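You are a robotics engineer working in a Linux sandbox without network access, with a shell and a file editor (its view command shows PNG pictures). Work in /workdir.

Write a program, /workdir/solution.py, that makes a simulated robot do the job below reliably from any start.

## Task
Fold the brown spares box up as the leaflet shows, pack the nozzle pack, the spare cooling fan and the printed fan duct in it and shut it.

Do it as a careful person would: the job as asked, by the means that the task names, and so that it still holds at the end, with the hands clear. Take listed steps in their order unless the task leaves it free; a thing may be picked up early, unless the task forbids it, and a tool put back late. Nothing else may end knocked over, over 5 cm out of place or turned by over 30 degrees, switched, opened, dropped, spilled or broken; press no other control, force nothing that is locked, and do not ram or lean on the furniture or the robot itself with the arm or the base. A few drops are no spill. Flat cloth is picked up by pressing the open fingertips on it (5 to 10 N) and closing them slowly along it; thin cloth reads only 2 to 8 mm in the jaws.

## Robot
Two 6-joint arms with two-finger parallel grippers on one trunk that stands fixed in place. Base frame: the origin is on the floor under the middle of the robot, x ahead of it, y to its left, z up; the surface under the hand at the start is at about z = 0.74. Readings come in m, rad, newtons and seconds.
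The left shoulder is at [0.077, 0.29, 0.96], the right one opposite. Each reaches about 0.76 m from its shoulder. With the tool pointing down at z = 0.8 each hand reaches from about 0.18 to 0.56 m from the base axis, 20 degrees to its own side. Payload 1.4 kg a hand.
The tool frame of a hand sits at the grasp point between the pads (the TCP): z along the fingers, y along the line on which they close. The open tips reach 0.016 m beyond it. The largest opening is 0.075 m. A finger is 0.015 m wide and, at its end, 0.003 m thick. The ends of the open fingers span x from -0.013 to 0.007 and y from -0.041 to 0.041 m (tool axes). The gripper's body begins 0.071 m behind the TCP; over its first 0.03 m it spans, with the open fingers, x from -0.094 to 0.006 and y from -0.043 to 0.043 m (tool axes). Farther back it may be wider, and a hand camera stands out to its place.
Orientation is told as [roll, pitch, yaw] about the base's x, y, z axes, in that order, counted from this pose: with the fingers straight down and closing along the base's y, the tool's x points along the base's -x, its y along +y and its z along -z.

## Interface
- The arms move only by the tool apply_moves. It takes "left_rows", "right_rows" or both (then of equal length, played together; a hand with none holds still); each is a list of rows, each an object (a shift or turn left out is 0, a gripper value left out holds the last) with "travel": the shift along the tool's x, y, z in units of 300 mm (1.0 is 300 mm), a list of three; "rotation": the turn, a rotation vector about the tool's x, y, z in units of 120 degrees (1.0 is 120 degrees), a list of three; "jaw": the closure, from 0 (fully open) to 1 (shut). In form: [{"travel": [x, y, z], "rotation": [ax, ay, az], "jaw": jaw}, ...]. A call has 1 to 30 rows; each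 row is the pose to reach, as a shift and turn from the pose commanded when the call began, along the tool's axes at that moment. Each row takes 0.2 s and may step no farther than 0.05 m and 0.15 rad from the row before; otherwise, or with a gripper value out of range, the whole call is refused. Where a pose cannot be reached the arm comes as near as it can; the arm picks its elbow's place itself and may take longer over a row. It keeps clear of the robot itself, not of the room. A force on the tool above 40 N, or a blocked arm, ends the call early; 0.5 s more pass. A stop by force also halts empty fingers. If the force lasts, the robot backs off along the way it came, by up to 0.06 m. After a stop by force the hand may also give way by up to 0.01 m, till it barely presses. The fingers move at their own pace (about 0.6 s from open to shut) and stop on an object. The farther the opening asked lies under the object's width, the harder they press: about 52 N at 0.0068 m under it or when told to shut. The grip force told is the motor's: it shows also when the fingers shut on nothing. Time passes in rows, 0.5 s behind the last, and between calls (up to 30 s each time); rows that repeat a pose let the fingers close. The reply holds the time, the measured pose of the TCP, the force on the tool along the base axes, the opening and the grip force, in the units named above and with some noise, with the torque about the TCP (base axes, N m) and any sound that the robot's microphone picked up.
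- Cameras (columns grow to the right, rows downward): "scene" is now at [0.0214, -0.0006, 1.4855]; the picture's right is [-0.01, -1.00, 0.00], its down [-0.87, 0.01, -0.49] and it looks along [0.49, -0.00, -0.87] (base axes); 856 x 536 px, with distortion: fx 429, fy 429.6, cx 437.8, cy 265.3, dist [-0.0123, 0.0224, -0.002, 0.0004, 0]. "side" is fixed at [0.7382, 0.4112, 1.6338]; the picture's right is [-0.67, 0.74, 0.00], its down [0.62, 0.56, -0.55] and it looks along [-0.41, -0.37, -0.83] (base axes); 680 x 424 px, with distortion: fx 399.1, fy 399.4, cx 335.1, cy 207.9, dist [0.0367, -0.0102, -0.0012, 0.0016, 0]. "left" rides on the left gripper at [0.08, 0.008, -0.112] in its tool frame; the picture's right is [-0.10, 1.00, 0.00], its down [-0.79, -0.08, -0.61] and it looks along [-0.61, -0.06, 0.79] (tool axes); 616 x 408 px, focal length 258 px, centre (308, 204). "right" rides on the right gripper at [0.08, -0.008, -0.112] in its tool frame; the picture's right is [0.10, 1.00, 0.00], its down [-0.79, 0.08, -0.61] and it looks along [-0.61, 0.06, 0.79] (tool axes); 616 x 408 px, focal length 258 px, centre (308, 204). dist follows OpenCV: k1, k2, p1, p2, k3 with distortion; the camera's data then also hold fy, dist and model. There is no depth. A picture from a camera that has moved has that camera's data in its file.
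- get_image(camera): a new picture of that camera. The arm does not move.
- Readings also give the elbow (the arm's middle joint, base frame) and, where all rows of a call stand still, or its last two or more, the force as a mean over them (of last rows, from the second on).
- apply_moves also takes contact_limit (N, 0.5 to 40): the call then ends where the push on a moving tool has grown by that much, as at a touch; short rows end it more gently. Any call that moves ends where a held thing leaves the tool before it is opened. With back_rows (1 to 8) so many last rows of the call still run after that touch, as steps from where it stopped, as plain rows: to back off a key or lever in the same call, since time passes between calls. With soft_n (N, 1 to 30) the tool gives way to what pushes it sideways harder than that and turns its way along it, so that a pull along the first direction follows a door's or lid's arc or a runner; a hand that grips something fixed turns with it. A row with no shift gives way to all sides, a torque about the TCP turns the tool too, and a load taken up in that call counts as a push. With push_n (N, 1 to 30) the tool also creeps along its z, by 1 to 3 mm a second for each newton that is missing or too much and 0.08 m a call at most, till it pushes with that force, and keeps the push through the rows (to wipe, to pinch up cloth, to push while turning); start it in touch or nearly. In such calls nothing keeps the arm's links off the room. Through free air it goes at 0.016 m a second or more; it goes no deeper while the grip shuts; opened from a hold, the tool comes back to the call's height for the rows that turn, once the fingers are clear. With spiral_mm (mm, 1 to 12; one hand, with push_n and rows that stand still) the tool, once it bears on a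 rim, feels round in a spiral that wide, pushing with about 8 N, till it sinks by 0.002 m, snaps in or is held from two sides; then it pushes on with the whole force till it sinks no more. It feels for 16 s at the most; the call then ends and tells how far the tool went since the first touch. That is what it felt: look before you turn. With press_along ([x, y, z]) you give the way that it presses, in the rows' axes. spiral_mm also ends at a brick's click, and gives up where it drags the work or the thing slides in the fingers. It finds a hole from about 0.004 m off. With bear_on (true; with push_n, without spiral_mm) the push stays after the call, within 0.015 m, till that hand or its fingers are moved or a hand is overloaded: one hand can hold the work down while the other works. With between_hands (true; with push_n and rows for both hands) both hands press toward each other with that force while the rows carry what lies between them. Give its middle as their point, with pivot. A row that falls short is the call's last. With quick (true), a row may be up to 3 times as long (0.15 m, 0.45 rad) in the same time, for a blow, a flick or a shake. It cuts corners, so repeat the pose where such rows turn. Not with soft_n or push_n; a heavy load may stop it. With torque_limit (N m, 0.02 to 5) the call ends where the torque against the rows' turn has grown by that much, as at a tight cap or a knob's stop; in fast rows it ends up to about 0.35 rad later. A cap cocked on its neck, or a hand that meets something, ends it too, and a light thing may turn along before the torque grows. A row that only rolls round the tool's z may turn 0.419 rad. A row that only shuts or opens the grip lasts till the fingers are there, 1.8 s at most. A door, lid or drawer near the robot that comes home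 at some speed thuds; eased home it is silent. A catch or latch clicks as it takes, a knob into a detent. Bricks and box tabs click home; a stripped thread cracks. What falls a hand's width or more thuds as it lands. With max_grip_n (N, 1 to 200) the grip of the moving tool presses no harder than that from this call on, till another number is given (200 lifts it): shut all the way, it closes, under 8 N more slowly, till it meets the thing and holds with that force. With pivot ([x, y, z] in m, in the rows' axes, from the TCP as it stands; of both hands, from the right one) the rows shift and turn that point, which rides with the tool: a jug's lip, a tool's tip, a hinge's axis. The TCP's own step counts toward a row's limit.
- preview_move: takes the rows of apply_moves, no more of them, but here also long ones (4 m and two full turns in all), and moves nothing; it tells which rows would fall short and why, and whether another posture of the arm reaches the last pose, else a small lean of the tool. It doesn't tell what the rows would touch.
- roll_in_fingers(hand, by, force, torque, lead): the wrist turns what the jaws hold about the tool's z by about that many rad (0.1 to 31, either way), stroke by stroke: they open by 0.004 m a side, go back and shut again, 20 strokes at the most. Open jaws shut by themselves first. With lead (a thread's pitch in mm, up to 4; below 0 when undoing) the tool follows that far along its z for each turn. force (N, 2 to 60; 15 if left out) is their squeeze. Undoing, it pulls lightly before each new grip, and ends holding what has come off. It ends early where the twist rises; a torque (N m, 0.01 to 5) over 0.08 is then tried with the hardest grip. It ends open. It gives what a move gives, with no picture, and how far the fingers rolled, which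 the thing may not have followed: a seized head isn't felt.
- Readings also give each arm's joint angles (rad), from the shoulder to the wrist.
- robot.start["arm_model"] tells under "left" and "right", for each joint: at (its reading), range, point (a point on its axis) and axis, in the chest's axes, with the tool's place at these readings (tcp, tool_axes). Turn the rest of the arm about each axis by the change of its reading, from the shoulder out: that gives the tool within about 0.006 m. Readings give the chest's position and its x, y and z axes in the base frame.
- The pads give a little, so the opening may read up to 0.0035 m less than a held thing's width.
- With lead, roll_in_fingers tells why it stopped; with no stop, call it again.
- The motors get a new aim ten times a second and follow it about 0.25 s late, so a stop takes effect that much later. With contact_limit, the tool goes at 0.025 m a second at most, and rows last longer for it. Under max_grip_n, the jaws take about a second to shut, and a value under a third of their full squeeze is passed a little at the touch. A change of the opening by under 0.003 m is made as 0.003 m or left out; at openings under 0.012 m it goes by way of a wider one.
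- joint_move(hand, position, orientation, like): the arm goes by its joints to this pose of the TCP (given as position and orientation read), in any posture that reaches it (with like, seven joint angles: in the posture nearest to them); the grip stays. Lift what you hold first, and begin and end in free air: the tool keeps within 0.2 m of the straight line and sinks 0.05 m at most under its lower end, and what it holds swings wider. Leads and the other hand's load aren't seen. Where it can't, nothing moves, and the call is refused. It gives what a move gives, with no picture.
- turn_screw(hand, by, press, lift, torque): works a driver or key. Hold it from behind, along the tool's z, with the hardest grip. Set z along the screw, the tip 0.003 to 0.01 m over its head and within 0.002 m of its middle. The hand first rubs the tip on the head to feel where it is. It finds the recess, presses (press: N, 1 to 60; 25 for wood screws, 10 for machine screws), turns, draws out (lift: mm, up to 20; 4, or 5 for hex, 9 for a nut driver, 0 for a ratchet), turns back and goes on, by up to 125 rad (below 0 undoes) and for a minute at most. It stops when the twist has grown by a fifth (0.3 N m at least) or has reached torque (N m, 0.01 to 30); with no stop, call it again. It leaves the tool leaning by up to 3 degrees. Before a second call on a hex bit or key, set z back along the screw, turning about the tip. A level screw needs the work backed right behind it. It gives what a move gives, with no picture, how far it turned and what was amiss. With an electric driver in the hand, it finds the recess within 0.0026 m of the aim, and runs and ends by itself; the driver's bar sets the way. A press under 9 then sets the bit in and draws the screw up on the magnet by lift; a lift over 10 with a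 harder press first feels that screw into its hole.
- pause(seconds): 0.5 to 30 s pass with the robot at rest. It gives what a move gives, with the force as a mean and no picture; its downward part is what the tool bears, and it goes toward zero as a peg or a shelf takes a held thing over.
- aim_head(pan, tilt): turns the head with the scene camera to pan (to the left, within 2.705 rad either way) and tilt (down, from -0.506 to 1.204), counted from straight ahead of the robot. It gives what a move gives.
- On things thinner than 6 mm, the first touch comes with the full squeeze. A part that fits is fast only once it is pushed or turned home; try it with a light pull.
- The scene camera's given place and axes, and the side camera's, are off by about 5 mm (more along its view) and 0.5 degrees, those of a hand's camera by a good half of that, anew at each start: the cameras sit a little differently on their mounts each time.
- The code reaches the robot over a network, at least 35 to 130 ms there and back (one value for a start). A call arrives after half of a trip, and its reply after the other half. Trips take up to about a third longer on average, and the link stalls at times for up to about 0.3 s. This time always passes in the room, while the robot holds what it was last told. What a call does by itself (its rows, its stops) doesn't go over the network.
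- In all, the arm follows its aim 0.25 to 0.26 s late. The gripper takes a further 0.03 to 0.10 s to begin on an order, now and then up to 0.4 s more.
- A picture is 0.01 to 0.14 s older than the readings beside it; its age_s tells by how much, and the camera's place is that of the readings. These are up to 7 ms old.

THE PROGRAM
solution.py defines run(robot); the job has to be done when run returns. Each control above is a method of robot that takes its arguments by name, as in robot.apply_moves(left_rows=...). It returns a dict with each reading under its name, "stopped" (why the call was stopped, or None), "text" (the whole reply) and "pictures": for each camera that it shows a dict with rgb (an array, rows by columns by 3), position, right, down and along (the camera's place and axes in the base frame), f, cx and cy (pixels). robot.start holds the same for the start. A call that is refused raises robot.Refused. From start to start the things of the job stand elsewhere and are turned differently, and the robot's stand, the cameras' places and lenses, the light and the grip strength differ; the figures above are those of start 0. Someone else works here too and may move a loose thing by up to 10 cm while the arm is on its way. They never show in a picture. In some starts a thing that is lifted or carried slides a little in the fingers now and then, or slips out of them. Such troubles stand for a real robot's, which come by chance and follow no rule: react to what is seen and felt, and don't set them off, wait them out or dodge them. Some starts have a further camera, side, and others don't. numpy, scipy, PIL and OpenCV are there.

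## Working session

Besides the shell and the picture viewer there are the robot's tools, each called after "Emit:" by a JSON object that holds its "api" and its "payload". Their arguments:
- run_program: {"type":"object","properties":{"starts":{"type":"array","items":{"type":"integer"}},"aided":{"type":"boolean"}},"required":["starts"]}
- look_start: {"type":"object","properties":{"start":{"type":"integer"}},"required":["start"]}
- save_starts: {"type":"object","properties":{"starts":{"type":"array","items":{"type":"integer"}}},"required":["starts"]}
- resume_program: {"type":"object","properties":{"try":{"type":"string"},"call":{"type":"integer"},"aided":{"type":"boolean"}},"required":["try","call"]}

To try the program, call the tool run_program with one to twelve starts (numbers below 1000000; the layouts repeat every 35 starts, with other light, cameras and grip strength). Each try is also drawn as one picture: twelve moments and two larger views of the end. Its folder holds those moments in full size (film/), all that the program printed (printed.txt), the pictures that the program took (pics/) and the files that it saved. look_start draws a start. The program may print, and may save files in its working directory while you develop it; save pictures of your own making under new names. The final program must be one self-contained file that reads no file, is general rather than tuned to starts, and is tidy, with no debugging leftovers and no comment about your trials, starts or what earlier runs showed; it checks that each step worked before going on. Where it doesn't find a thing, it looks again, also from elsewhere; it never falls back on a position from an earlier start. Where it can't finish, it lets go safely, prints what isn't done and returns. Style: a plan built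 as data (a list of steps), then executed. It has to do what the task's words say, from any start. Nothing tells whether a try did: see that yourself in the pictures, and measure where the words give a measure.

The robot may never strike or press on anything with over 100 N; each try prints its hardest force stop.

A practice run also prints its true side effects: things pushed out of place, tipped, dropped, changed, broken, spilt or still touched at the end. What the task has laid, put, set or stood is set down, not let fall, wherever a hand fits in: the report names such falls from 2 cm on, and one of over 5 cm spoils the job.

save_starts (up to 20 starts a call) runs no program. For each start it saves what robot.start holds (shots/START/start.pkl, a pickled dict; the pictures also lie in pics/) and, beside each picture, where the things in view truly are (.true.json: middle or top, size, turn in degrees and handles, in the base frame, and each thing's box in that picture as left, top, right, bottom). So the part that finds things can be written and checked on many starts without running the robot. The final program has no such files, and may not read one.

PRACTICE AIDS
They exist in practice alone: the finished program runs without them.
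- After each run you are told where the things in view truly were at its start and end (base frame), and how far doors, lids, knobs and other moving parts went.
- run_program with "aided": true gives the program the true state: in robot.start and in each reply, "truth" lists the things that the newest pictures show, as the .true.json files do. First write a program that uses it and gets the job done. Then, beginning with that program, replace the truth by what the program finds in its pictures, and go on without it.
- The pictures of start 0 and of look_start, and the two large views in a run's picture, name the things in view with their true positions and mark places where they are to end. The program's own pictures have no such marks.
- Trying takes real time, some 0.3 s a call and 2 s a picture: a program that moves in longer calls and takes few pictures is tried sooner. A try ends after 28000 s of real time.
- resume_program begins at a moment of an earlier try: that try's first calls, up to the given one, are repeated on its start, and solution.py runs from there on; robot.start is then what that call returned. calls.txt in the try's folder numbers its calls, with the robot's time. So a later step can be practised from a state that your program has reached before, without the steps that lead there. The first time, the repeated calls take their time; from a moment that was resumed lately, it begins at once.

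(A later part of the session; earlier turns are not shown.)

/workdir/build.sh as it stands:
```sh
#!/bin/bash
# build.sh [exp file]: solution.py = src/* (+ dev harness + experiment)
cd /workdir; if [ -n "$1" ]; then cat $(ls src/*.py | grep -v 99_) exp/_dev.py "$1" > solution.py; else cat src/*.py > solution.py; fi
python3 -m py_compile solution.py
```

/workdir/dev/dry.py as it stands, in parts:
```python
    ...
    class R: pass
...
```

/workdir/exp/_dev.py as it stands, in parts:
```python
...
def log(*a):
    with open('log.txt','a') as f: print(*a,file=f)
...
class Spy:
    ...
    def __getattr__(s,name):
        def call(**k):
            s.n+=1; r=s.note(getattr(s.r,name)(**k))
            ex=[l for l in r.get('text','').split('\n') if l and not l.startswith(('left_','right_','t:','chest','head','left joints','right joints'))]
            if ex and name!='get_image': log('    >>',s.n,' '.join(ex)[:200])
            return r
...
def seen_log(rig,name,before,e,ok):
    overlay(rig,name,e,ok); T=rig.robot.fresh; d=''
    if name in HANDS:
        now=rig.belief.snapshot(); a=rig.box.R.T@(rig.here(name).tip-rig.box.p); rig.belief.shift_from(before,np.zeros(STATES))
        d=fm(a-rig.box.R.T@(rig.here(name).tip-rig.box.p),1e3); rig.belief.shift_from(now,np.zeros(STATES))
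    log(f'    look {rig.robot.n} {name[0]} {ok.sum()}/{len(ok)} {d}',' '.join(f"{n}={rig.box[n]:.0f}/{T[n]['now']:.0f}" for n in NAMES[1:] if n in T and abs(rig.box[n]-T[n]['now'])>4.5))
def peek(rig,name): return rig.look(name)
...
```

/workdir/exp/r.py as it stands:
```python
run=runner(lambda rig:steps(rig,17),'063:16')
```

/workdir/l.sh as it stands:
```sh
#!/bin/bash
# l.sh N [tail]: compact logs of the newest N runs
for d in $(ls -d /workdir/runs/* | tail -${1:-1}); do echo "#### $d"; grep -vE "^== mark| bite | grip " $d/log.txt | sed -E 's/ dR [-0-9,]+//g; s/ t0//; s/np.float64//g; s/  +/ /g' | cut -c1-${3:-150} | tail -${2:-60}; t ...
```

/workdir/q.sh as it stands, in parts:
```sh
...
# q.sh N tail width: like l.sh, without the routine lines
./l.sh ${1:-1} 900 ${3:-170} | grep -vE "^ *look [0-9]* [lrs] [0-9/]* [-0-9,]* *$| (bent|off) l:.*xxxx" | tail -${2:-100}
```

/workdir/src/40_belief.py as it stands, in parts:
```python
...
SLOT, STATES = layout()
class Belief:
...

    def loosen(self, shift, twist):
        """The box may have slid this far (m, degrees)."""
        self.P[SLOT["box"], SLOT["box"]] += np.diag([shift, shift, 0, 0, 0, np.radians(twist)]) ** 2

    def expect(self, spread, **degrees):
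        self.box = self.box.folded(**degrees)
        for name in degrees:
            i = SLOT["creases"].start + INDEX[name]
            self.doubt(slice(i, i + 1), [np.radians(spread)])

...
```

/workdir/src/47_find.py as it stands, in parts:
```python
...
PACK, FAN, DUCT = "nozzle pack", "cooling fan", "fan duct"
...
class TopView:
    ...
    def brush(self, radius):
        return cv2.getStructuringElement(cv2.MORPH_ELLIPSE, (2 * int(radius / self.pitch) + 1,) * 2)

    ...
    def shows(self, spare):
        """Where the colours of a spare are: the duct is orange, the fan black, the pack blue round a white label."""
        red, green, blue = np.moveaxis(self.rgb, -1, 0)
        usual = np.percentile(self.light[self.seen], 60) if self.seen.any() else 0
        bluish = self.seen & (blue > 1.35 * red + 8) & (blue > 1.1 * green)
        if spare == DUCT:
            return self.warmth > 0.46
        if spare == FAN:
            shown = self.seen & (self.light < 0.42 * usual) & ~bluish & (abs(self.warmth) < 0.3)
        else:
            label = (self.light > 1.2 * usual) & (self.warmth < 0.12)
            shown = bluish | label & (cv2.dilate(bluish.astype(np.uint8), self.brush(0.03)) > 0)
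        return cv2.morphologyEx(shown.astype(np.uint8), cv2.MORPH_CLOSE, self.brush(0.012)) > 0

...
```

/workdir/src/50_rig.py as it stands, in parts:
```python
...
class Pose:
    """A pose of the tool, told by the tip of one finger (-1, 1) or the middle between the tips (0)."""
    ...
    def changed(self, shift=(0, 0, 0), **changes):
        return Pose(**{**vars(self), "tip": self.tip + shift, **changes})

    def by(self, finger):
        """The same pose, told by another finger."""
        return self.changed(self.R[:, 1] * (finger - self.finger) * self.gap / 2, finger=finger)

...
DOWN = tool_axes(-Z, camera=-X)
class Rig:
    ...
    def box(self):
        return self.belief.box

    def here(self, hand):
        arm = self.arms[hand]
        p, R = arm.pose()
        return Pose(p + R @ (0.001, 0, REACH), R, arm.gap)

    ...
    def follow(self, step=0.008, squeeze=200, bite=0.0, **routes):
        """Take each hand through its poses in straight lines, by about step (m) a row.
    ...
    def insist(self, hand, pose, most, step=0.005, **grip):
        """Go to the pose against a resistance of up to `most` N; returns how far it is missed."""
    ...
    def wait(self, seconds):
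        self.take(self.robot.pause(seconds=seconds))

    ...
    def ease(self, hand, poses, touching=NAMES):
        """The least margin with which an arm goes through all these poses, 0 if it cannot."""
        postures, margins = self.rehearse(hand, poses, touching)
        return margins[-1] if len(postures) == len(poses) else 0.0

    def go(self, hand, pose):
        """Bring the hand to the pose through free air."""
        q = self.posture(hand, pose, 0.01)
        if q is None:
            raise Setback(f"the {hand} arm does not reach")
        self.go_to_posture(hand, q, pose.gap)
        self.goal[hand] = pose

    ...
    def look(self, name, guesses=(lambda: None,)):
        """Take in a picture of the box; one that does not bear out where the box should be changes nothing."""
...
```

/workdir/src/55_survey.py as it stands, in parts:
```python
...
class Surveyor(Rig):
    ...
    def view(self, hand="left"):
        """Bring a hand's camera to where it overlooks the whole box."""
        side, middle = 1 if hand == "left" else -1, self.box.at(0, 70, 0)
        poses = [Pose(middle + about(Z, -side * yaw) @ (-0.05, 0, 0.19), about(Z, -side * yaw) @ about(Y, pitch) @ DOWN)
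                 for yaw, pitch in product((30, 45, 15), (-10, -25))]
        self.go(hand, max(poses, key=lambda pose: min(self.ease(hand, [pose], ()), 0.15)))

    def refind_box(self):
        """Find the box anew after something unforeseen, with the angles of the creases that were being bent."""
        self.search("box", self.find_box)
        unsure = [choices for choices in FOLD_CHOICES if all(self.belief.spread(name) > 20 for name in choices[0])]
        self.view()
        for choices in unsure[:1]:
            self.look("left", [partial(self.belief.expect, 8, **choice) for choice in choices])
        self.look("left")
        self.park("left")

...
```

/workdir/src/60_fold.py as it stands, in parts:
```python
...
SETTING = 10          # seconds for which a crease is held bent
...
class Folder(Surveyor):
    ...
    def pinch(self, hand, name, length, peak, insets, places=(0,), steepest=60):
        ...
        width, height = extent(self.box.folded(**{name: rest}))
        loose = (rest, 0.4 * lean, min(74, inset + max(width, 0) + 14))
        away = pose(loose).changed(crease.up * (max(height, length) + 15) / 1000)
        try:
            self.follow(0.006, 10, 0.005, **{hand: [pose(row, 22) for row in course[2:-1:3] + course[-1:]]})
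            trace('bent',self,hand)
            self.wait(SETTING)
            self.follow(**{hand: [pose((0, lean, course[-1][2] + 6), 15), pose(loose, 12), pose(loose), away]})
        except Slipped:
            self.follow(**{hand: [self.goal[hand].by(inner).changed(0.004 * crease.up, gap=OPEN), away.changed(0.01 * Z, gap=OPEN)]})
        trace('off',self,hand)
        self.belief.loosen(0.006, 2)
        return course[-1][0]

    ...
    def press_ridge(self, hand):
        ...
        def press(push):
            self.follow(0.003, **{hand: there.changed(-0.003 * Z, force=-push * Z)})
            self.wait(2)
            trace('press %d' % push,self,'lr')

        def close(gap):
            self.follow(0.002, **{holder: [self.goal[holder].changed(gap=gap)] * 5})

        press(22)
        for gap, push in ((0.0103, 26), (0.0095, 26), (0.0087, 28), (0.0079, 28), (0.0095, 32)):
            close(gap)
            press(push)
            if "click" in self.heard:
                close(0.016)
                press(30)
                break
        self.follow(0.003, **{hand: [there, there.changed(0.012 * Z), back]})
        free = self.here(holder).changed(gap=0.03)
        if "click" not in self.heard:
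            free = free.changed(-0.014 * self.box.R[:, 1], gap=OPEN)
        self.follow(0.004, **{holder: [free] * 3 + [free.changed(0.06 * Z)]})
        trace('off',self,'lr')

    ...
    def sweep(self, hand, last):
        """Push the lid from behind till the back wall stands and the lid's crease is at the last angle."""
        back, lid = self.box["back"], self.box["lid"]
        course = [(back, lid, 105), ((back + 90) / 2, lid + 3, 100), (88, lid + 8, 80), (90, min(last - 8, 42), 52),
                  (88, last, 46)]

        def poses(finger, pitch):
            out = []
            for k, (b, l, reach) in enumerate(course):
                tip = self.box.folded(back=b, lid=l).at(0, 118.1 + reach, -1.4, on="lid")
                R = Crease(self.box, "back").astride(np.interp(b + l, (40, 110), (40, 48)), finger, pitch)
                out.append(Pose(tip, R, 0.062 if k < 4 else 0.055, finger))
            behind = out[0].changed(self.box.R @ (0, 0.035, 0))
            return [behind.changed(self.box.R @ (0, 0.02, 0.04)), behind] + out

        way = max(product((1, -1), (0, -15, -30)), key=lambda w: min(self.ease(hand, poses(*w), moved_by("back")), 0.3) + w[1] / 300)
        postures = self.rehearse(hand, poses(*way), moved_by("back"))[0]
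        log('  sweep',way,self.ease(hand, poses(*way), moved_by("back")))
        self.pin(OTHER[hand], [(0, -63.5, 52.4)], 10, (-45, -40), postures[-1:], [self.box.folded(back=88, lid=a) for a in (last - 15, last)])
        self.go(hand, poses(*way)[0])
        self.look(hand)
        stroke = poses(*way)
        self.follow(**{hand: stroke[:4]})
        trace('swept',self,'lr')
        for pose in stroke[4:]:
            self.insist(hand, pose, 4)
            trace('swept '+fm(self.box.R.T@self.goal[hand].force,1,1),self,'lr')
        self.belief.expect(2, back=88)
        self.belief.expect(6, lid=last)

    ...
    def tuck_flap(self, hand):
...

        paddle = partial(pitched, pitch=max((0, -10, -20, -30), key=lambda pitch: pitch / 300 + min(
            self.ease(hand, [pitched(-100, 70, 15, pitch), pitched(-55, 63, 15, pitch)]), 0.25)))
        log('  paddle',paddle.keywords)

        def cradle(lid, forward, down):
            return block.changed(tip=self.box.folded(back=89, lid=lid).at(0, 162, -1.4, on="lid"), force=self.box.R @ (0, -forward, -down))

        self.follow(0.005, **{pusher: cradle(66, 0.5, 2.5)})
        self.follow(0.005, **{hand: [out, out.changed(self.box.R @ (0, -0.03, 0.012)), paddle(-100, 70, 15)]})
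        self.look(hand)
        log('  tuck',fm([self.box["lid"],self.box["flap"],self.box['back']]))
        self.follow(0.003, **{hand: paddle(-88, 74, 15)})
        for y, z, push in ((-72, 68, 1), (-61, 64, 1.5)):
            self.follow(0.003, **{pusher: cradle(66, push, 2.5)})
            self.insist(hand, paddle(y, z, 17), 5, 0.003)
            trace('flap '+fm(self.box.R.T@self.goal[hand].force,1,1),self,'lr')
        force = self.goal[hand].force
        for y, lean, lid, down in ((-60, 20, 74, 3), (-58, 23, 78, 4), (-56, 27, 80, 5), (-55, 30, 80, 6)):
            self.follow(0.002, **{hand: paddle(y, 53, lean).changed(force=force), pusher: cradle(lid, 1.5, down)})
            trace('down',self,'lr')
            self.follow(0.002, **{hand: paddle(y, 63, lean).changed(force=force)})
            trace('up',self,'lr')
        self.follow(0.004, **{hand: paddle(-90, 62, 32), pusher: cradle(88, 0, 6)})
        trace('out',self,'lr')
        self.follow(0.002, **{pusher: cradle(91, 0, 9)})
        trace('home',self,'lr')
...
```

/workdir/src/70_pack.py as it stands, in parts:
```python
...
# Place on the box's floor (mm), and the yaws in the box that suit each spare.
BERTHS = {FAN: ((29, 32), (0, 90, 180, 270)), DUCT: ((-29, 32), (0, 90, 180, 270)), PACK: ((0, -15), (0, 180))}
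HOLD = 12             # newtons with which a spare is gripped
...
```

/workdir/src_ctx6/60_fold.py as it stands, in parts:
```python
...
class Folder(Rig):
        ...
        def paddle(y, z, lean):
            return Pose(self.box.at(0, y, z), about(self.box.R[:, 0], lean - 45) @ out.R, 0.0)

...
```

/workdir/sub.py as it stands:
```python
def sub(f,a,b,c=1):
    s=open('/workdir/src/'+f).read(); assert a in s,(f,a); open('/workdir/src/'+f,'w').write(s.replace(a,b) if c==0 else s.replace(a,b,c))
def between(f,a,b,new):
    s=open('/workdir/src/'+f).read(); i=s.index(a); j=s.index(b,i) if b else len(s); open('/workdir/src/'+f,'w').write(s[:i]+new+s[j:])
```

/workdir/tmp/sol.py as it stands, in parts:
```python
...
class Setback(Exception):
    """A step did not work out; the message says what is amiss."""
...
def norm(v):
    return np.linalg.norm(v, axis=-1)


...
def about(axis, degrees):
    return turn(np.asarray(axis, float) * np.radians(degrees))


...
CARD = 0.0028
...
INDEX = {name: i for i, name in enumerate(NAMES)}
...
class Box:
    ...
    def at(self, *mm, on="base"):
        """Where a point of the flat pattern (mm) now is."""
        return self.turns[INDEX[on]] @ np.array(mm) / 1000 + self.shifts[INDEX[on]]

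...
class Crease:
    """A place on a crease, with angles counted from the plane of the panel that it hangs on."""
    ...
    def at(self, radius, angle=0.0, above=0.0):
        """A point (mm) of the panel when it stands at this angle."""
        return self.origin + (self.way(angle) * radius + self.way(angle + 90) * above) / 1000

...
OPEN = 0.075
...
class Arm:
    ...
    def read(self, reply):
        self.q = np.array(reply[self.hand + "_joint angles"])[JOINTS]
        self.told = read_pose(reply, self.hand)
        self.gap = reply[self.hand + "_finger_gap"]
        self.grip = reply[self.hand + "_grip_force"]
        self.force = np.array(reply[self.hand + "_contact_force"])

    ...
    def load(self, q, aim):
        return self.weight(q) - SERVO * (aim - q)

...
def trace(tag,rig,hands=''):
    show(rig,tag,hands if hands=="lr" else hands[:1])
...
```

```bash
cd /workdir && sed -i "s/if l and not l.startswith(('left_'/if l and not l.startswith(('stops so','left_'/" exp/_dev.py; sed -E 's/ dR [-0-9,]+//g; s/ t0//; s/ +/ /g' runs/064_start0/log.txt | grep -v "stops so far: 1, the hardest at 40 N$" | cut -c1-170 | awk '/press 22/{p=1} p' | head -75 | grep -v "bite"; python3 dev/mont.py runs/064_start0/ov/454_left.png runs/064_start0/ov/380_left.png -c 2 -s 1
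```

```text
259 press 22 l:55,-64,53 e -0,-1,2 F -2,1,22 g0/40 | r:-12,-59,24 e 4,8,10 F -2,-2,2 g14/1 | box 5,3,0 y0 inner=112 top=60
 >> 261 heard: click, click
262 press 26 l:55,-63,51 e 0,0,0 F -0,2,27 g0/40 | r:-10,-61,23 e 5,6,9 F 1,-1,2 g10/3 | box 5,3,0 y0 inner=99 top=81 sideL=89
265 press 30 l:53,-63,49 e -2,0,-2 F 0,2,29 g0/41 | r:-13,-64,17 e 3,2,3 F -0,-1,0 g16/0 | box 5,3,0 y0 inner=95 top=86
267 off l:53,-26,78 e -2,-1,-1 F 2,-1,-2 g0/40 | r:-12,-64,77 e 0,0,-1 F 1,-0,-2 g30/0 | box 5,3,0 y0 
 look 271 l 394/455 -4,0,-0 top=90/85 inner=89/94
== mark 17 call 271 t=742
-- 18 crease the flap @271
 pinch flap start 0 inset 3 0 -1 0 45 [50. 44. 41.]
 look 273 l 143/160 2,-3,1 inner=89/94
 >> 276 stopped in row 11 (left hand): the held thing left the tool; the commanded pose is now the measured one
277 off l:1,239,56 e 0,-4,-10 F -2,-1,-1 g75/0 | box 2,2,0 y1 flap=19
 look 278 l 111/126 2,0,0 
 pinch flap start 18 inset 25 0 -1 0 60 [106. 54. 39.]
 look 281 l 135/167 0,0,-0 top=90/85 inner=89/94
284 bent l:-1,226,5 e -1,5,4 F -1,1,23 g33/0 | box 1,3,0 y0 flap=111
286 off l:-0,226,57 e -0,4,1 F -1,0,-1 g58/0 | box 1,3,0 y0 flap=64
 look 287 l 167/179 0,-2,0 top=90/85 inner=89/94
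== mark 18 call 287 t=784
-- 19 fold a wing in @287
 pinch wingL start 0 inset 3 0 1 0 45 [50. 44. 42.]
 look 289 l 213/268 -0,1,-0 inner=89/94
 >> 292 stopped in row 11 (left hand): the held thing left the tool; the commanded pose is now the measured one
293 off l:-72,181,52 e 7,-1,-15 F 5,-0,-1 g75/0 | box -2,1,0 y-1 wingL=19
 look 294 l 204/243 1,0,0 top=90/85
 pinch wingL start 20 inset 25 0 -1 0 45 [106. 45. 37.]
 look 298 l 91/118 -0,0,-0 inner=89/94
301 bent l:-80,182,7 e -23,0,6 F -6,-2,20 g38/7 | box 1,3,0 y-0 wingL=77 flap=44
303 off l:-58,183,57 e -1,1,-0 F 0,-0,-1 g57/0 | box 1,3,0 y-0 wingL=41 flap=51
 look 304 l 118/172 0,0,0 top=90/85 flap=65/51
 pinch wingL start 42 inset 33 0 1 0 60 [106. 30. 39.]
 look 306 l 211/280 -1,-0,-0 inner=89/95 flap=65/51
309 bent l:-56,182,3 e -7,0,2 F -3,-1,23 g34/0 | box -1,3,0 y-0 wingL=108
311 off l:-49,180,58 e 1,-2,1 F -0,-1,-1 g66/0 | box -1,3,0 y-0 wingL=63
 look 312 l 215/257 2,0,-0 top=90/85 flap=64/51
 pinch wingL start 65 inset 45 0 1 0 60 [173. 30. 9.]
 look 314 l 216/258 -0,0,-0 top=90/85 flap=64/51
 >> 317 stops so far: 1, the hardest at 40 N stopped in row 21 (left hand): the force on the tool passed its limit at 40 N (the readings are from after the stop); the com
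!! SETBACK stopped in row 21 (left hand): the force on the tool passed its limit at 40 N (the reading play < follow < pinch < raise_panel
317 at l:-53,183,13 e 0,0,0 F 3,1,2 g7/0 | r:-113,-596,238 e 0,0,0 F -0,1,-1 g75/0 | box -1,7,0 y1 wingL=156
 box 0.95 418,119,740 -4
 look 326 l 388/466 2,4,-0 top=90/84 inner=89/95 wingL=0/87
 look 327 l 398/462 0,0,0 fearL=85/90 top=90/84 inner=89/95 wingL=0/87
 room 0.108 0.580,0.168,7.920 board 0.81 424,-198,740 111 edge 0.191
 spare nozzle pack 0.67 339,-232,749 120
 spare cooling fan 0.80 500,-169,749 24
 spare fan duct 0.91 422,-200,749 108
 pinch wingL start 0 inset 3 0 -1 0 45 [50. 44. 42.]
 look 334 l 40/115 -2,0,-0 fearL=85/90 inner=89/95 wingL=0/87 flap=64/51
!! SETBACK the box is not as it was thought to be look < pinch < raise_panel
334 at l:-78,182,24 e 1,-0,1 F 5,2,-2 g57/0 | r:-81,-602,238 e 0,0,-1 F 1,-1,1 g75/0 | box 1,2,1 y-1 wingL=87
 box 0.90 416,120,740 -4
 look 342 l 404/467 1,6,0 fearL=85/90 top=90/84 inner=89/95 wingL=0/87
 room 0.109 0.583,0.171,7.920 board 0.80 424,-198,740 111 edge 0.191
 spare nozzle pack 0.67 339,-231,749 120
 spare cooling fan 0.79 499,-169,749 24
 spare fan duct 0.91 422,-200,749 108
 pinch wingL start 0 inset 3 0 -1 -15 45 [50. 44. 42.]
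 look 349 l 57/119 -1,-1,0 fearL=85/90 inner=89/95 wingL=0/87 flap=64/51
352 bent l:-87,182,7 e -8,-0,5 F -6,-0,25 g36/0 | box -0,3,1 y1 wingL=80
354 off l:-79,183,56 e -0,1,-1 F 1,-0,-2 g54/0 | box -0,3,1 y1 
 look 355 l 71/164 5,-2,0 fearL=85/90 top=90/84 wingL=-72/80 flap=64/51
!! SETBACK the box is not as it was thought to be look < gauge < raise_panel
355 at l:-79,183,56 e 0,1,-0 F 1,-0,-2 g54/0 | r:-78,-601,240 e 0,1,1 F 1,0,1 g75/0 | box -0,3,1 y1 
 box 0.89 416,120,740 -4
 look 362 l 393/465 3,3,0 fearL=85/90 top=90/84 inner=89/95 wingL=0/80
 look 363 l 399/464 0,-0,0 fearL=84/90 top=90/84 inner=89/95 wingL=0/80
 room 0.115 0.583,0.170,7.920 board 0.81 424,-198,740 111 edge 0.191
```

View /workdir/tmp/a.png

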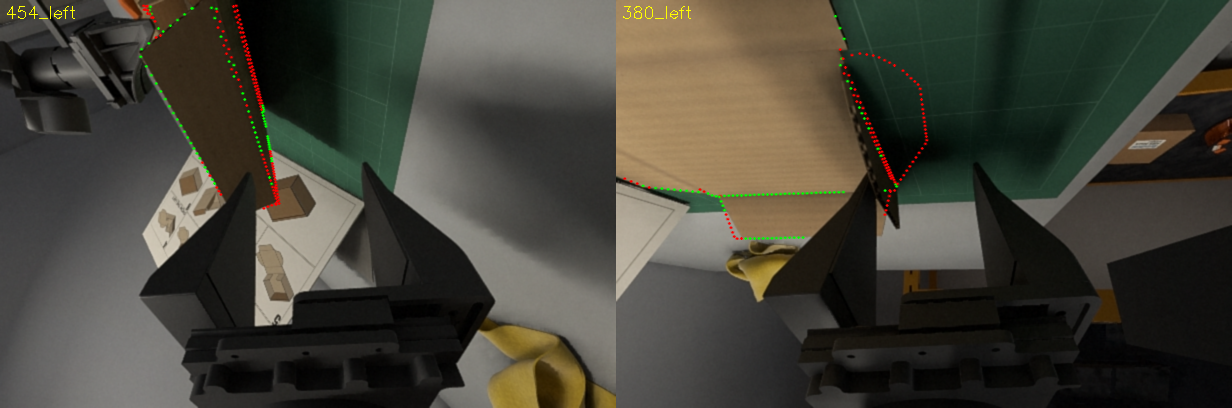

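```bash
cd /workdir && python3 dev/mont.py runs/064_start0/ov/326_left.png runs/064_start0/ov/271_left.png -c 2 -s 1
```

```text
(no output)
```

View /workdir/tmp/a.png

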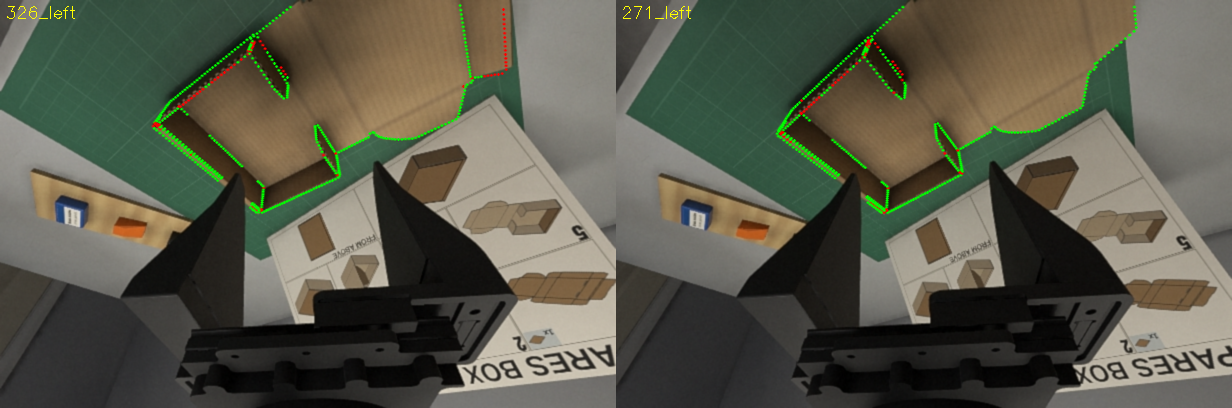

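```bash
cd /workdir && python3 - <<'E'
from sub import *
between('55_survey.py','        side, middle = 1 if hand == "left" else -1, self.box.at(0, 70, 0)','    def refind_box','''        middle = self.box.at(0, 70, 0)
        poses = [Pose(middle + (-0.06, 0, height), about(Y, pitch) @ DOWN)
                 for height, pitch in ((0.25, 0), (0.22, 0), (0.25, -8), (0.19, 0), (0.2, -15))]
        self.go(hand, max(poses, key=lambda pose: min(self.ease(hand, [pose], ()), 0.12)))

''')
sub('55_survey.py','''        self.view()
        for choices''','''        self.belief.loosen(0, 0, 5)
        self.view()
        for choices''')
between('40_belief.py','    def loosen','    def expect','''    def loosen(self, shift, twist, bend=2):
        """The box may have slid (m, degrees), and its raised panels may have been nudged (degrees)."""
        self.P[SLOT["box"], SLOT["box"]] += np.diag([shift, shift, 0, 0, 0, np.radians(twist)]) ** 2
        self.P[SLOT["creases"], SLOT["creases"]] += np.diag(np.radians(bend) * (self.box.angles > 0.2)) ** 2

''')
sub('60_fold.py','''        except Slipped:
            self.follow(**{hand: [self.goal[hand].by(inner)''','''        except Setback:
            self.follow(**{hand: [self.goal[hand].by(inner)''')
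sub('60_fold.py','''                close(0.016)
                press(30)
''','''                close(0.016)
                press(30)
                press(33)
''')
sub('60_fold.py','''        self.go(hand, poses(*way)[0])
        self.look(hand)
        stroke = poses(*way)
''','''        self.go(hand, poses(*way)[0])
        stroke = poses(*way)
''')
s=open('exp/_dev.py').read()
s=s.replace("""    log(f'    look {rig.robot.n} {name[0]} {ok.sum()}/{len(ok)} {d}',""","""    w=getattr(rig,'tried',None) and rig.tried[-1][0]; m=e.panel==INDEX.get(w or 'base'); d+=f' [{ok[m].sum()}/{m.sum()}]' if w and len(m) else ''
    log(f'    look {rig.robot.n} {name[0]} {ok.sum()}/{len(ok)} {d}',""").replace("abs(rig.box[n]-T[n]['now'])>4.5","abs(rig.box[n]-T[n]['now'])>6.5")
open('exp/_dev.py','w').write(s)
E
sed -i 's|\[-0-9,\]\* \*\$|[-0-9,]* *(\\[[0-9/]*\\])? *$|' q.sh; cat q.sh
grep "mark 21" runs/064_start0/log.txt; echo "run=runner(lambda rig:steps(rig,22),'064:21')" > exp/r.py; ./build.sh exp/r.py
```

```text
#!/bin/bash
# q.sh N tail width: like l.sh, without the routine lines
./l.sh ${1:-1} 900 ${3:-170} | grep -vE "^ *look [0-9]* [lrs] [0-9/]* [-0-9,]* *(\[[0-9/]*\])? *$| (bent|off) l:.*xxxx" | tail -${2:-100}
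== mark 21 call 449 t=1245
```

Emit:
{"api": "resume_program", "payload": {"try": "064_start0", "call": 449, "aided": true}}

```text
start 0: the program ran to its end; ended at 1563 s after 148 calls; force stops 1, the hardest at 40 N; side effects: spares box back is still touched; spares box lid is still touched; picture: runs/065_start0/film.png
truly, at the start (base frame, m): brown spares box middle [0.389, 0.134, 0.741], turned -5.0 degrees; nozzle pack middle [0.34, -0.228, 0.758], turned 111.0 degrees; brown spares box inside top [0.389, 0.136, 0.743], turned -5.0 degrees; spare cooling fan middle [0.499, -0.167, 0.759], turned 111.0 degrees; printed fan duct middle [0.42, -0.198, 0.759], turned 111.0 degrees; spares order board middle [0.424, -0.196, 0.744], turned 111.0 degrees; brown spares box left side middle [0.278, 0.144, 0.741], turned to -0.0 degrees (shut 90.0, open 0.0); brown spares box left front ear middle [0.27, 0.049, 0.741], turned to -0.0 degrees (shut 90.0, open 0.0); brown spares box left back ear middle [0.286, 0.237, 0.741], turned to 0.0 degrees (shut 90.0, open 0.0); brown spares box front wall middle [0.381, 0.041, 0.741], turned to -0.0 degrees (shut 90.0, open 0.0); brown spares box back wall middle [0.397, 0.228, 0.741], turned to -0.0 degrees (shut 90.0, open 0.0); brown spares box inner wall middle [0.376, -0.014, 0.741], turned to 0.0 degrees (shut 90.0, open 0.0); brown spares box wall top middle [0.379, 0.013, 0.741], turned to -0.0 degrees (shut 90.0, open 0.0); brown spares box left lid wing middle [0.305, 0.327, 0.741], turned to 0.0 degrees (shut 90.0, open 0.0); brown spares box right side middle [0.5, 0.125, 0.741], turned to -0.0 degrees (shut 90.0, open 0.0); brown spares box lid middle [0.404, 0.316, 0.741], turned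 to -0.0 degrees (shut 90.0, open 0.0)
truly, at the end (base frame, m): brown spares box middle [0.408, 0.115, 0.741], turned -3.0 degrees; nozzle pack middle [0.409, 0.103, 0.752], turned -177.0 degrees; brown spares box inside top [0.408, 0.117, 0.743], turned -3.0 degrees; spare cooling fan middle [0.439, 0.147, 0.753], turned 177.0 degrees; printed fan duct middle [0.383, 0.146, 0.753], turned 177.0 degrees; brown spares box back wall middle [0.412, 0.185, 0.766], turned to 88.1 degrees (shut 90.0, open 0.0); brown spares box lid flap middle [0.405, 0.045, 0.796], turned to 52.2 degrees (shut 90.0, open 0.0); brown spares box wall top middle [0.405, 0.049, 0.791], turned to 84.3 degrees (shut 90.0, open 0.0); brown spares box front wall middle [0.405, 0.046, 0.766], turned to 89.4 degrees (shut 90.0, open 0.0); brown spares box inner wall middle [0.405, 0.053, 0.767], turned to 94.8 degrees (shut 90.0, open 0.0); brown spares box lid middle [0.409, 0.122, 0.8], turned to 83.4 degrees (shut 90.0, open 0.0); brown spares box left back ear middle [0.352, 0.184, 0.766], turned to 89.5 degrees (shut 90.0, open 0.0); brown spares box right back ear middle [0.471, 0.178, 0.766], turned to 89.5 degrees (shut 90.0, open 0.0); brown spares box left front ear middle [0.348, 0.052, 0.767], turned to 89.6 degrees (shut 90.0, open 0.0); brown spares box right front ear middle [0.463, 0.047, 0.767], turned to 89.6 degrees (shut 90.0, open 0.0); brown spares box left lid wing middle [0.331, 0.121, 0.783], turned to 103.0 degrees (shut 90.0, open 0.0)
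truly, parts that move: brown spares box left side turns from 90 (shut) to 0 (open) degrees: -0 at the start, -0 to 89 on the way, 88.9 at the end; brown spares box left front ear turns from 90 (shut) to 0 (open) degrees: -0 at the start, -0 to 120.8 on the way, 89.6 at the end; brown spares box left back ear turns from 90 (shut) to 0 (open) degrees: 0 at the start, 0 to 91.1 on the way, 89.5 at the end; brown spares box front wall turns from 90 (shut) to 0 (open) degrees: -0 at the start, -0 to 90.6 on the way, 89.4 at the end; brown spares box back wall turns from 90 (shut) to 0 (open) degrees: -0 at the start, -0.6 to 90.6 on the way, 88.1 at the end; brown spares box inner wall turns from 90 (shut) to 0 (open) degrees: 0 at the start, 0 to 127.6 on the way, 94.8 at the end; brown spares box wall top turns from 90 (shut) to 0 (open) degrees: -0 at the start, -0 to 85.7 on the way, 84.3 at the end; brown spares box left lid wing turns from 90 (shut) to 0 (open) degrees: 0 at the start, 0 to 172 on the way, 103 at the end
pack the nozzle pack: the nozzle pack is not where it was
pack the nozzle pack: the nozzle pack is not where it was
pack the nozzle pack: the nozzle pack is not where it was
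pack the nozzle pack: the nozzle pack is not where it was
shut the lid: stopped in row 3 (left hand): the held thing left the tool; the commanded pose is now the measured one
```

```bash
cd /workdir && ./q.sh 1 110
```

```text
#### /workdir/runs/065_start0
-- 22 stand the back wall up @449
 sweep (-1, -15) 0.3152101675403436
 pin ((0, -63.5, 52.4), 0, -45, 0) 0.33691271937994016
452 pinned r:-1,-59,55 e -1,4,2 F 1,-0,9 g0/0 | box 1,0,-1 y-0 top=84 front=89 inner=95 fearL=90 flap=63 fearR=90 sideL=89 sideR=89 wingL=103 wingR=103
454 swept l:-0,142,127 e -0,2,-4 F 3,3,-1 g62/0 | r:2,-62,55 e 2,1,3 F 1,-1,12 g0/0 | box 1,0,1 y-0 t1 lid=5
456 swept 0.2,-1.1,-0.4 l:-0,65,127 e -0,1,-2 F 0,1,-0 g62/0 | r:2,-62,55 e 2,1,3 F 1,1,11 g0/0 | box 1,0,0 y-0 lid=7 back=89 bearL=91
460 swept -0.6,-2.8,-1.5 l:3,45,95 e 3,1,0 F -1,2,3 g62/0 | r:2,-62,55 e 2,1,3 F 1,0,11 g0/0 | box 1,0,0 y-0 lid=30 bearR=90
464 swept -0.7,-2.0,-2.7 l:-1,44,87 e -1,-1,-0 F 6,3,2 g55/0 | r:2,-62,55 e 2,1,3 F 2,1,10 g0/0 | box 1,0,-1 y-0 lid=35
467 off l:-0,174,106 e -0,-1,-1 F -2,-1,1 g55/0 | r:-1,-64,91 e -1,-1,-1 F 1,-1,-1 g0/0 | box 1,0,-1 y-0 lid=17
-- 23 clear the way @468
-- 24 pack the cooling fan @469
 move cooling fan 1.32,0.00,-30.00,0.00
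 spare cooling fan 0.76 500,-169,749 24
472 down r:101,-287,12 e -1,-1,2 F 0,0,3 g68/0 | box 2,1,-1 y-0 
473 shut r:102,-288,12 e 1,-2,1 F -1,0,1 g40/11 | box 2,1,-1 y-0 
474 lifted r:89,-292,89 e -2,-1,-3 F -3,0,-1 g40/11 | box 2,1,-1 y-0 
477 set r:31,30,5 e 2,-2,3 F -7,-7,3 g40/12 | box 1,1,-1 y-0 back=47
479 off r:28,18,96 e -1,0,-2 F 1,2,-1 g50/0 | box 0,1,-1 y-0 
 spare cooling fan 0.74 439,156,740 84
-- 25 pack the fan duct @480
 move fan duct 1.37,270.00,-30.00,0.00
 spare fan duct 0.77 428,-197,749 112
483 down r:17,-323,12 e -1,-1,2 F -1,-1,3 g53/0 | box 0,1,-1 y-0 
484 shut r:18,-323,12 e 0,-1,1 F -0,0,-0 g33/13 | box 0,1,-1 y-0 
485 lifted r:6,-326,92 e -0,1,1 F -4,-1,-1 g33/13 | box 0,1,-1 y-0 
488 set r:-28,18,5 e 1,-0,3 F -5,-7,3 g33/13 | box 0,1,-1 y-0 
490 off r:-29,4,96 e -0,0,-3 F 0,0,-1 g43/0 | box 0,1,-1 y-0 
 spare fan duct 0.80 380,156,740 176
-- 26 pack the nozzle pack @491
 move nozzle pack 1.35,270.00,-15.00,0.00
 spare nozzle pack 0.44 343,-231,749 116
!! SETBACK the nozzle pack is not where it was take_spare < pack
493 at l:-117,356,238 e 1,-1,-0 F 1,-1,-1 g75/0 | r:-63,-357,93 e 0,-1,1 F 5,1,-1 g75/0 | box 0,1,-1 y-0 
 box 0.83 412,120,740 0
 room 0.104 0.582,0.170,7.920 board 0.84 422,-198,740 111 edge 0.191
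 spare nozzle pack 0.67 339,-230,749 120
 spare cooling fan 0.65 436,160,749 16
 spare fan duct 0.86 378,150,749 356
 move nozzle pack 1.34,270.00,-15.00,0.00
 spare nozzle pack 0.44 342,-232,749 116
!! SETBACK the nozzle pack is not where it was take_spare < pack
507 at l:-118,357,240 e -1,1,1 F 2,1,0 g75/0 | r:-69,-358,92 e -0,-2,-0 F 1,-0,1 g75/0 | box -2,-1,-0 y-1 
 box 0.81 408,122,740 -4
 room 0.108 0.584,0.171,7.920 board 0.84 422,-198,740 111 edge 0.191
 spare nozzle pack 0.68 339,-230,749 120
 spare cooling fan 0.68 436,160,749 16
 spare fan duct 0.87 378,150,749 0
 move nozzle pack 1.35,270.00,-15.00,0.00
 spare nozzle pack 0.44 343,-231,749 116
!! SETBACK the nozzle pack is not where it was take_spare < pack
521 at l:-120,359,239 e -1,2,1 F 2,1,1 g75/0 | r:-62,-355,93 e 1,-0,0 F 1,-1,0 g75/0 | box 0,2,-0 y-0 
 box 0.82 412,119,740 0
 room 0.104 0.581,0.171,7.920 board 0.84 422,-198,740 111 edge 0.191
 spare nozzle pack 0.67 339,-230,749 120
 spare cooling fan 0.65 435,160,749 20
 spare fan duct 0.87 378,150,749 356
 move nozzle pack 1.35,270.00,-15.00,0.00
 spare nozzle pack 0.44 343,-231,749 112
!! SETBACK the nozzle pack is not where it was take_spare < pack
535 at l:-122,358,239 e -2,2,0 F 0,-1,-1 g75/0 | r:-66,-355,92 e -1,-1,-0 F 4,-1,0 g75/0 | box -1,1,-0 y-0 
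 box 0.82 411,119,740 0
 room 0.105 0.582,0.173,7.920 board 0.84 424,-198,740 111 edge 0.191
 spare nozzle pack 0.68 339,-229,749 120
 spare cooling fan 0.69 436,160,749 20
 spare fan duct 0.86 378,150,749 0
 move nozzle pack 1.35,270.00,-15.00,0.00
 spare nozzle pack 0.45 345,-231,749 116
550 down r:-57,-354,10 e -0,-1,2 F -1,-1,3 g74/0 | box -2,0,-0 y-1 
551 shut r:-56,-356,10 e 1,-3,1 F -0,1,-1 g58/8 | box -2,0,-0 y-1 
552 lifted r:-63,-357,92 e -1,-1,-0 F -0,0,-3 g58/9 | box -2,0,-0 y-1 
555 set r:2,-14,17 e 2,1,16 F 2,1,5 g58/14 | box -2,-1,-0 y-0 
557 off r:-1,-22,101 e -1,1,1 F -8,-9,-1 g67/0 | box -1,-1,-0 y-0 
 spare nozzle pack 0.87 411,115,740 4
-- 27 shut the lid @558
 sweep (-1, -15) 0.4120688738912621
 pin ((0, -63.5, 52.4), 0, -45, 0) 0.23935566425172483
561 pinned r:2,-63,54 e 2,1,1 F 3,1,10 g0/40 | box -1,-1,-0 y-1 
563 swept l:-0,92,144 e -0,2,-1 F 3,2,-1 g63/0 | r:2,-63,54 e 2,1,1 F 1,2,11 g0/40 | box -1,-1,-0 y-1 lid=20 back=69
565 swept 0.0,-0.6,-0.4 l:-1,40,122 e -1,0,-0 F -0,1,1 g63/0 | r:2,-63,54 e 2,1,1 F 2,0,10 g0/40 | box -1,-1,-0 y-1 lid=24 back=89
569 swept -0.5,-0.0,-2.0 l:0,38,88 e 0,2,-0 F -1,-1,2 g63/0 | r:2,-63,54 e 2,1,1 F 1,1,11 g0/40 | box -1,-1,-0 y-1 lid=42
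570 swept -0.5,-0.0,-2.0 l:-1,30,72 e -1,0,1 F -0,1,4 g55/1 | r:2,-63,54 e 2,1,1 F 1,1,11 g0/40 | box -1,-1,-0 y-1 lid=62
 paddle {'pitch': 0}
 tuck 65,59,89
579 flap -0.4,2.0,-0.3 l:-1,29,70 e -1,-2,1 F -1,2,4 g54/0 | r:0,-75,66 e 0,-3,-2 F -2,-3,-1 g0/40 | box -1,-1,-0 y-0 flap=78 lid=64
584 flap -0.7,2.5,1.1 l:-1,30,71 e -1,-1,2 F 2,3,5 g54/1 | r:1,-62,64 e 1,-1,0 F -0,-3,-3 g0/39 | box -1,-1,-0 y-0 flap=100 lid=62
585 down l:-1,28,68 e -1,-0,5 F -2,2,7 g55/2 | r:1,-56,56 e 1,4,3 F 8,5,-1 g0/40 | box -1,-1,-0 y-0 flap=107 lid=65
586 up l:-1,28,70 e -1,-0,7 F -0,4,8 g55/2 | r:1,-59,60 e 1,1,-3 F -0,-2,-3 g0/40 | box -1,-3,-0 y-0 lid=62
587 down l:-1,27,68 e -1,-0,8 F -3,4,9 g55/2 | r:0,-57,55 e 0,1,2 F 2,1,-0 g0/40 | box -1,-3,-0 y-0 flap=108 lid=65
588 up l:-1,27,69 e -1,-1,9 F -1,4,10 g55/3 | r:-1,-58,57 e -1,-0,-6 F 1,-2,-4 g0/40 | box -1,-3,-0 y-1 
589 down l:-1,27,68 e -1,-0,9 F -1,4,9 g55/4 | r:-1,-54,53 e -1,2,0 F 3,-0,-1 g0/40 | box -1,-4,-0 y-1 flap=112
590 up l:-1,27,68 e -1,-1,9 F -0,5,12 g55/4 | r:-1,-58,56 e -1,-2,-7 F 4,0,-4 g0/40 | box -1,-4,-0 y-1 flap=110
591 down l:-1,26,67 e -1,-1,8 F -3,3,10 g55/4 | r:-1,-55,52 e -1,-0,-1 F 2,-0,-2 g0/40 | box -1,-4,-0 y-1 flap=113 lid=66
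592 up l:-1,26,67 e -1,-1,9 F -2,3,11 g55/4 | r:-1,-57,55 e -1,-2,-8 F 1,-3,-4 g0/41 | box -1,-4,-0 y-1 flap=111
593 out l:-0,28,56 e -0,2,3 F -1,-1,9 g55/3 | r:-4,-95,54 e -4,-5,-8 F -3,-1,-0 g0/40 | box -1,-4,-0 y-1 back=87 flap=46 lid=86
594 home l:-0,27,54 e -0,1,4 F -1,-0,12 g55/4 | r:-4,-95,54 e -4,-5,-8 F 1,0,-1 g0/40 | box -1,-4,-0 y-1 flap=38
 >> 596 stopped in row 3 (left hand): the held thing left the tool; the commanded pose is now the measured one
!! SETBACK stopped in row 3 (left hand): the held thing left the tool; the commanded pose is now the play < follow < tuck_flap < shut_lid
596 at l:-1,45,38 e 0,0,0 F 0,0,-1 g54/1 | r:-2,-96,54 e 0,0,0 F 1,0,0 g0/39 | box -1,-7,-0 y-1 flap=52 lid=83
EXC RuntimeError('too many setbacks') setback_log:2144 < carry_out:2028 < steps:2149 < <lambda>:2152
596 end l:-1,45,38 e 0,0,0 F 0,0,-1 g54/1 | r:-2,-96,54 e 0,0,0 F 1,0,0 g0/39 | box -1,-7,-0 y-1 
pack the nozzle pack: the nozzle pack is not where it was
pack the nozzle pack: the nozzle pack is not where it was
shut the lid: stopped in row 3 (left hand): the held thing left the tool; the commanded pose is now the measured one
```

```bash
cd /workdir; ls runs/065_start0/pics | tr '\n' ' ' | cut -c1-900; python3 dev/mont.py $(ls runs/065_start0/pics/*right.png | tail -6) -c 3 -s 0.7
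```

```text
506_left.json 506_left.png 508_right.json 508_right.png 526_left.json 526_left.png 529_right.json 529_right.png 534_right.json 534_right.png 538_right.json 538_right.png 540_right.json 540_right.png 545_right.json 545_right.png 550_right.json 550_right.png 552_right.json 552_right.png 557_scene.json 557_scene.png 559_left.json 559_left.png 561_scene.json 561_scene.png 562_scene.json 562_scene.png 563_scene.json 563_scene.png 564_scene.json 564_scene.png 566_right.json 566_right.png 571_scene.json 571_scene.png 573_left.json 573_left.png 575_scene.json 575_scene.png 576_scene.json 576_scene.png 577_scene.json 577_scene.png 578_scene.json 578_scene.png 580_right.json 580_right.png 585_scene.json 585_scene.png 587_left.json 587_left.png 589_scene.json 589_scene.png 590_scene.json 590_scene.png 591_scene.json 591_scene.png 592_scene.json 592_scene.png 594_right.json 594_right.png 599_scene.j
```

View /workdir/tmp/a.png

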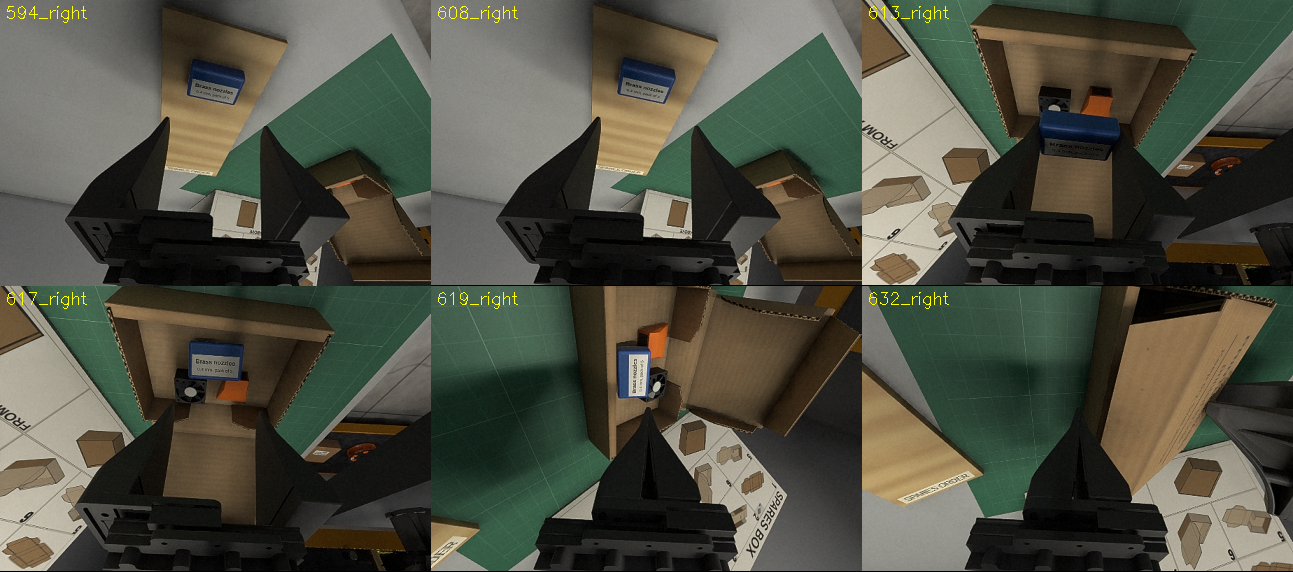

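```bash
cd /workdir && python3 - <<'E'
from sub import *
sub('47_find.py','''            shown = bluish | label & (cv2.dilate(bluish.astype(np.uint8), self.brush(0.03)) > 0)
''','''            blue = cv2.morphologyEx(bluish.astype(np.uint8), cv2.MORPH_CLOSE, self.brush(0.005))
            for outline in cv2.findContours(blue, cv2.RETR_EXTERNAL, cv2.CHAIN_APPROX_SIMPLE)[0]:
                cv2.fillConvexPoly(blue, cv2.convexHull(outline), 1)
            shown = (blue > 0) | label & (cv2.dilate(blue, self.brush(0.03)) > 0)
''')
sub('70_pack.py','''FAN: ((29, 32), (0, 90, 180, 270)), DUCT: ((-29, 32), (0, 90, 180, 270)), PACK: ((0, -15), (0, 180))''','''FAN: ((31, 35), (0, 90, 180, 270)), DUCT: ((-31, 35), (0, 90, 180, 270)), PACK: ((0, -23), (0, 180))''')
between('60_fold.py','        force = self.goal[hand].force\n        for y, lean, lid, down','','''        self.insist(hand, paddle(-60, 57, 17), 5, 0.003)
        self.look(hand)
        trace('low',self,'lr')
        for down in (6, 9, 12, 15, 18):
            self.follow(0.003, **{pusher: cradle(72, 1.5, down)})
            self.wait(1.5)
            trace('push %d %.0f' % (down, lid_angle()),self,'lr')
            if lid_angle() > 79:
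                break
        else:
            raise Setback("the flap does not go in")
        self.follow(0.004, **{hand: paddle(-92, 66, 25), pusher: cradle(82, 0, 6)})
        trace('out',self,'lr')
        for down in (6, 8, 10, 12):
            self.follow(0.002, **{pusher: cradle(90, 0, down)})
            trace('home %.0f' % lid_angle(),self,'lr')
            if lid_angle() > 89:
                break
        self.wait(SETTING)
        free = self.here(pusher).by(block.finger)
        self.follow(0.003, **{pusher: [free, free.changed(0.004 * Z, gap=OPEN), free.changed(self.box.R @ (0, 0.05, 0.04), gap=OPEN)]})
        trace('off',self,'lr')
''')
sub('60_fold.py','''        self.follow(0.005, **{pusher: cradle(66, 0.5, 2.5)})
''','''        def lid_angle():
            tip = self.here(pusher).by(block.finger).tip - Crease(self.box, "lid").origin
            return np.degrees(np.arctan2(norm(tip[:2] @ self.box.R[:2, 1:2]), tip[2] - CARD / 2))

        self.follow(0.005, **{pusher: cradle(66, 0.5, 2.5)})
''')
E
./build.sh exp/r.py; cat > tmp/t1.py <<'E'
import sys; sys.path.insert(0,'dev')
from dry import *
from PIL import Image
def cam(f):
    d=json.load(open(f.replace('.png','.json'))); d['rgb']=np.array(Image.open(f).convert('RGB')); return d
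f='runs/065_start0/pics/594_right.png'; d=cam(f); print([k for k in d])
E
python3 tmp/t1.py; ls tmp/*.py | tr '\n' ' '
```

```text
['position', 'right', 'down', 'along', 'f', 'cx', 'cy', 'age_s', 'rgb']
tmp/cal.py tmp/cal2.py tmp/cal3.py tmp/cal4.py tmp/chk.py tmp/d1.py tmp/f1.py tmp/fing.py tmp/g1.py tmp/g2.py tmp/geo.py tmp/kp.py tmp/map.py tmp/plane.py tmp/rect.py tmp/res.py tmp/s1.py tmp/s2.py tmp/slot.py tmp/sol.py tmp/t.py tmp/t1.py tmp/t2.py tmp/top.py 
```

```bash
cd /workdir && echo "run=runner(lambda rig:steps(rig,24),'065:23')" > exp/r.py; ./build.sh exp/r.py; grep "mark 23" runs/065_start0/log.txt
```

```text
== mark 23 call 469 t=1294
```

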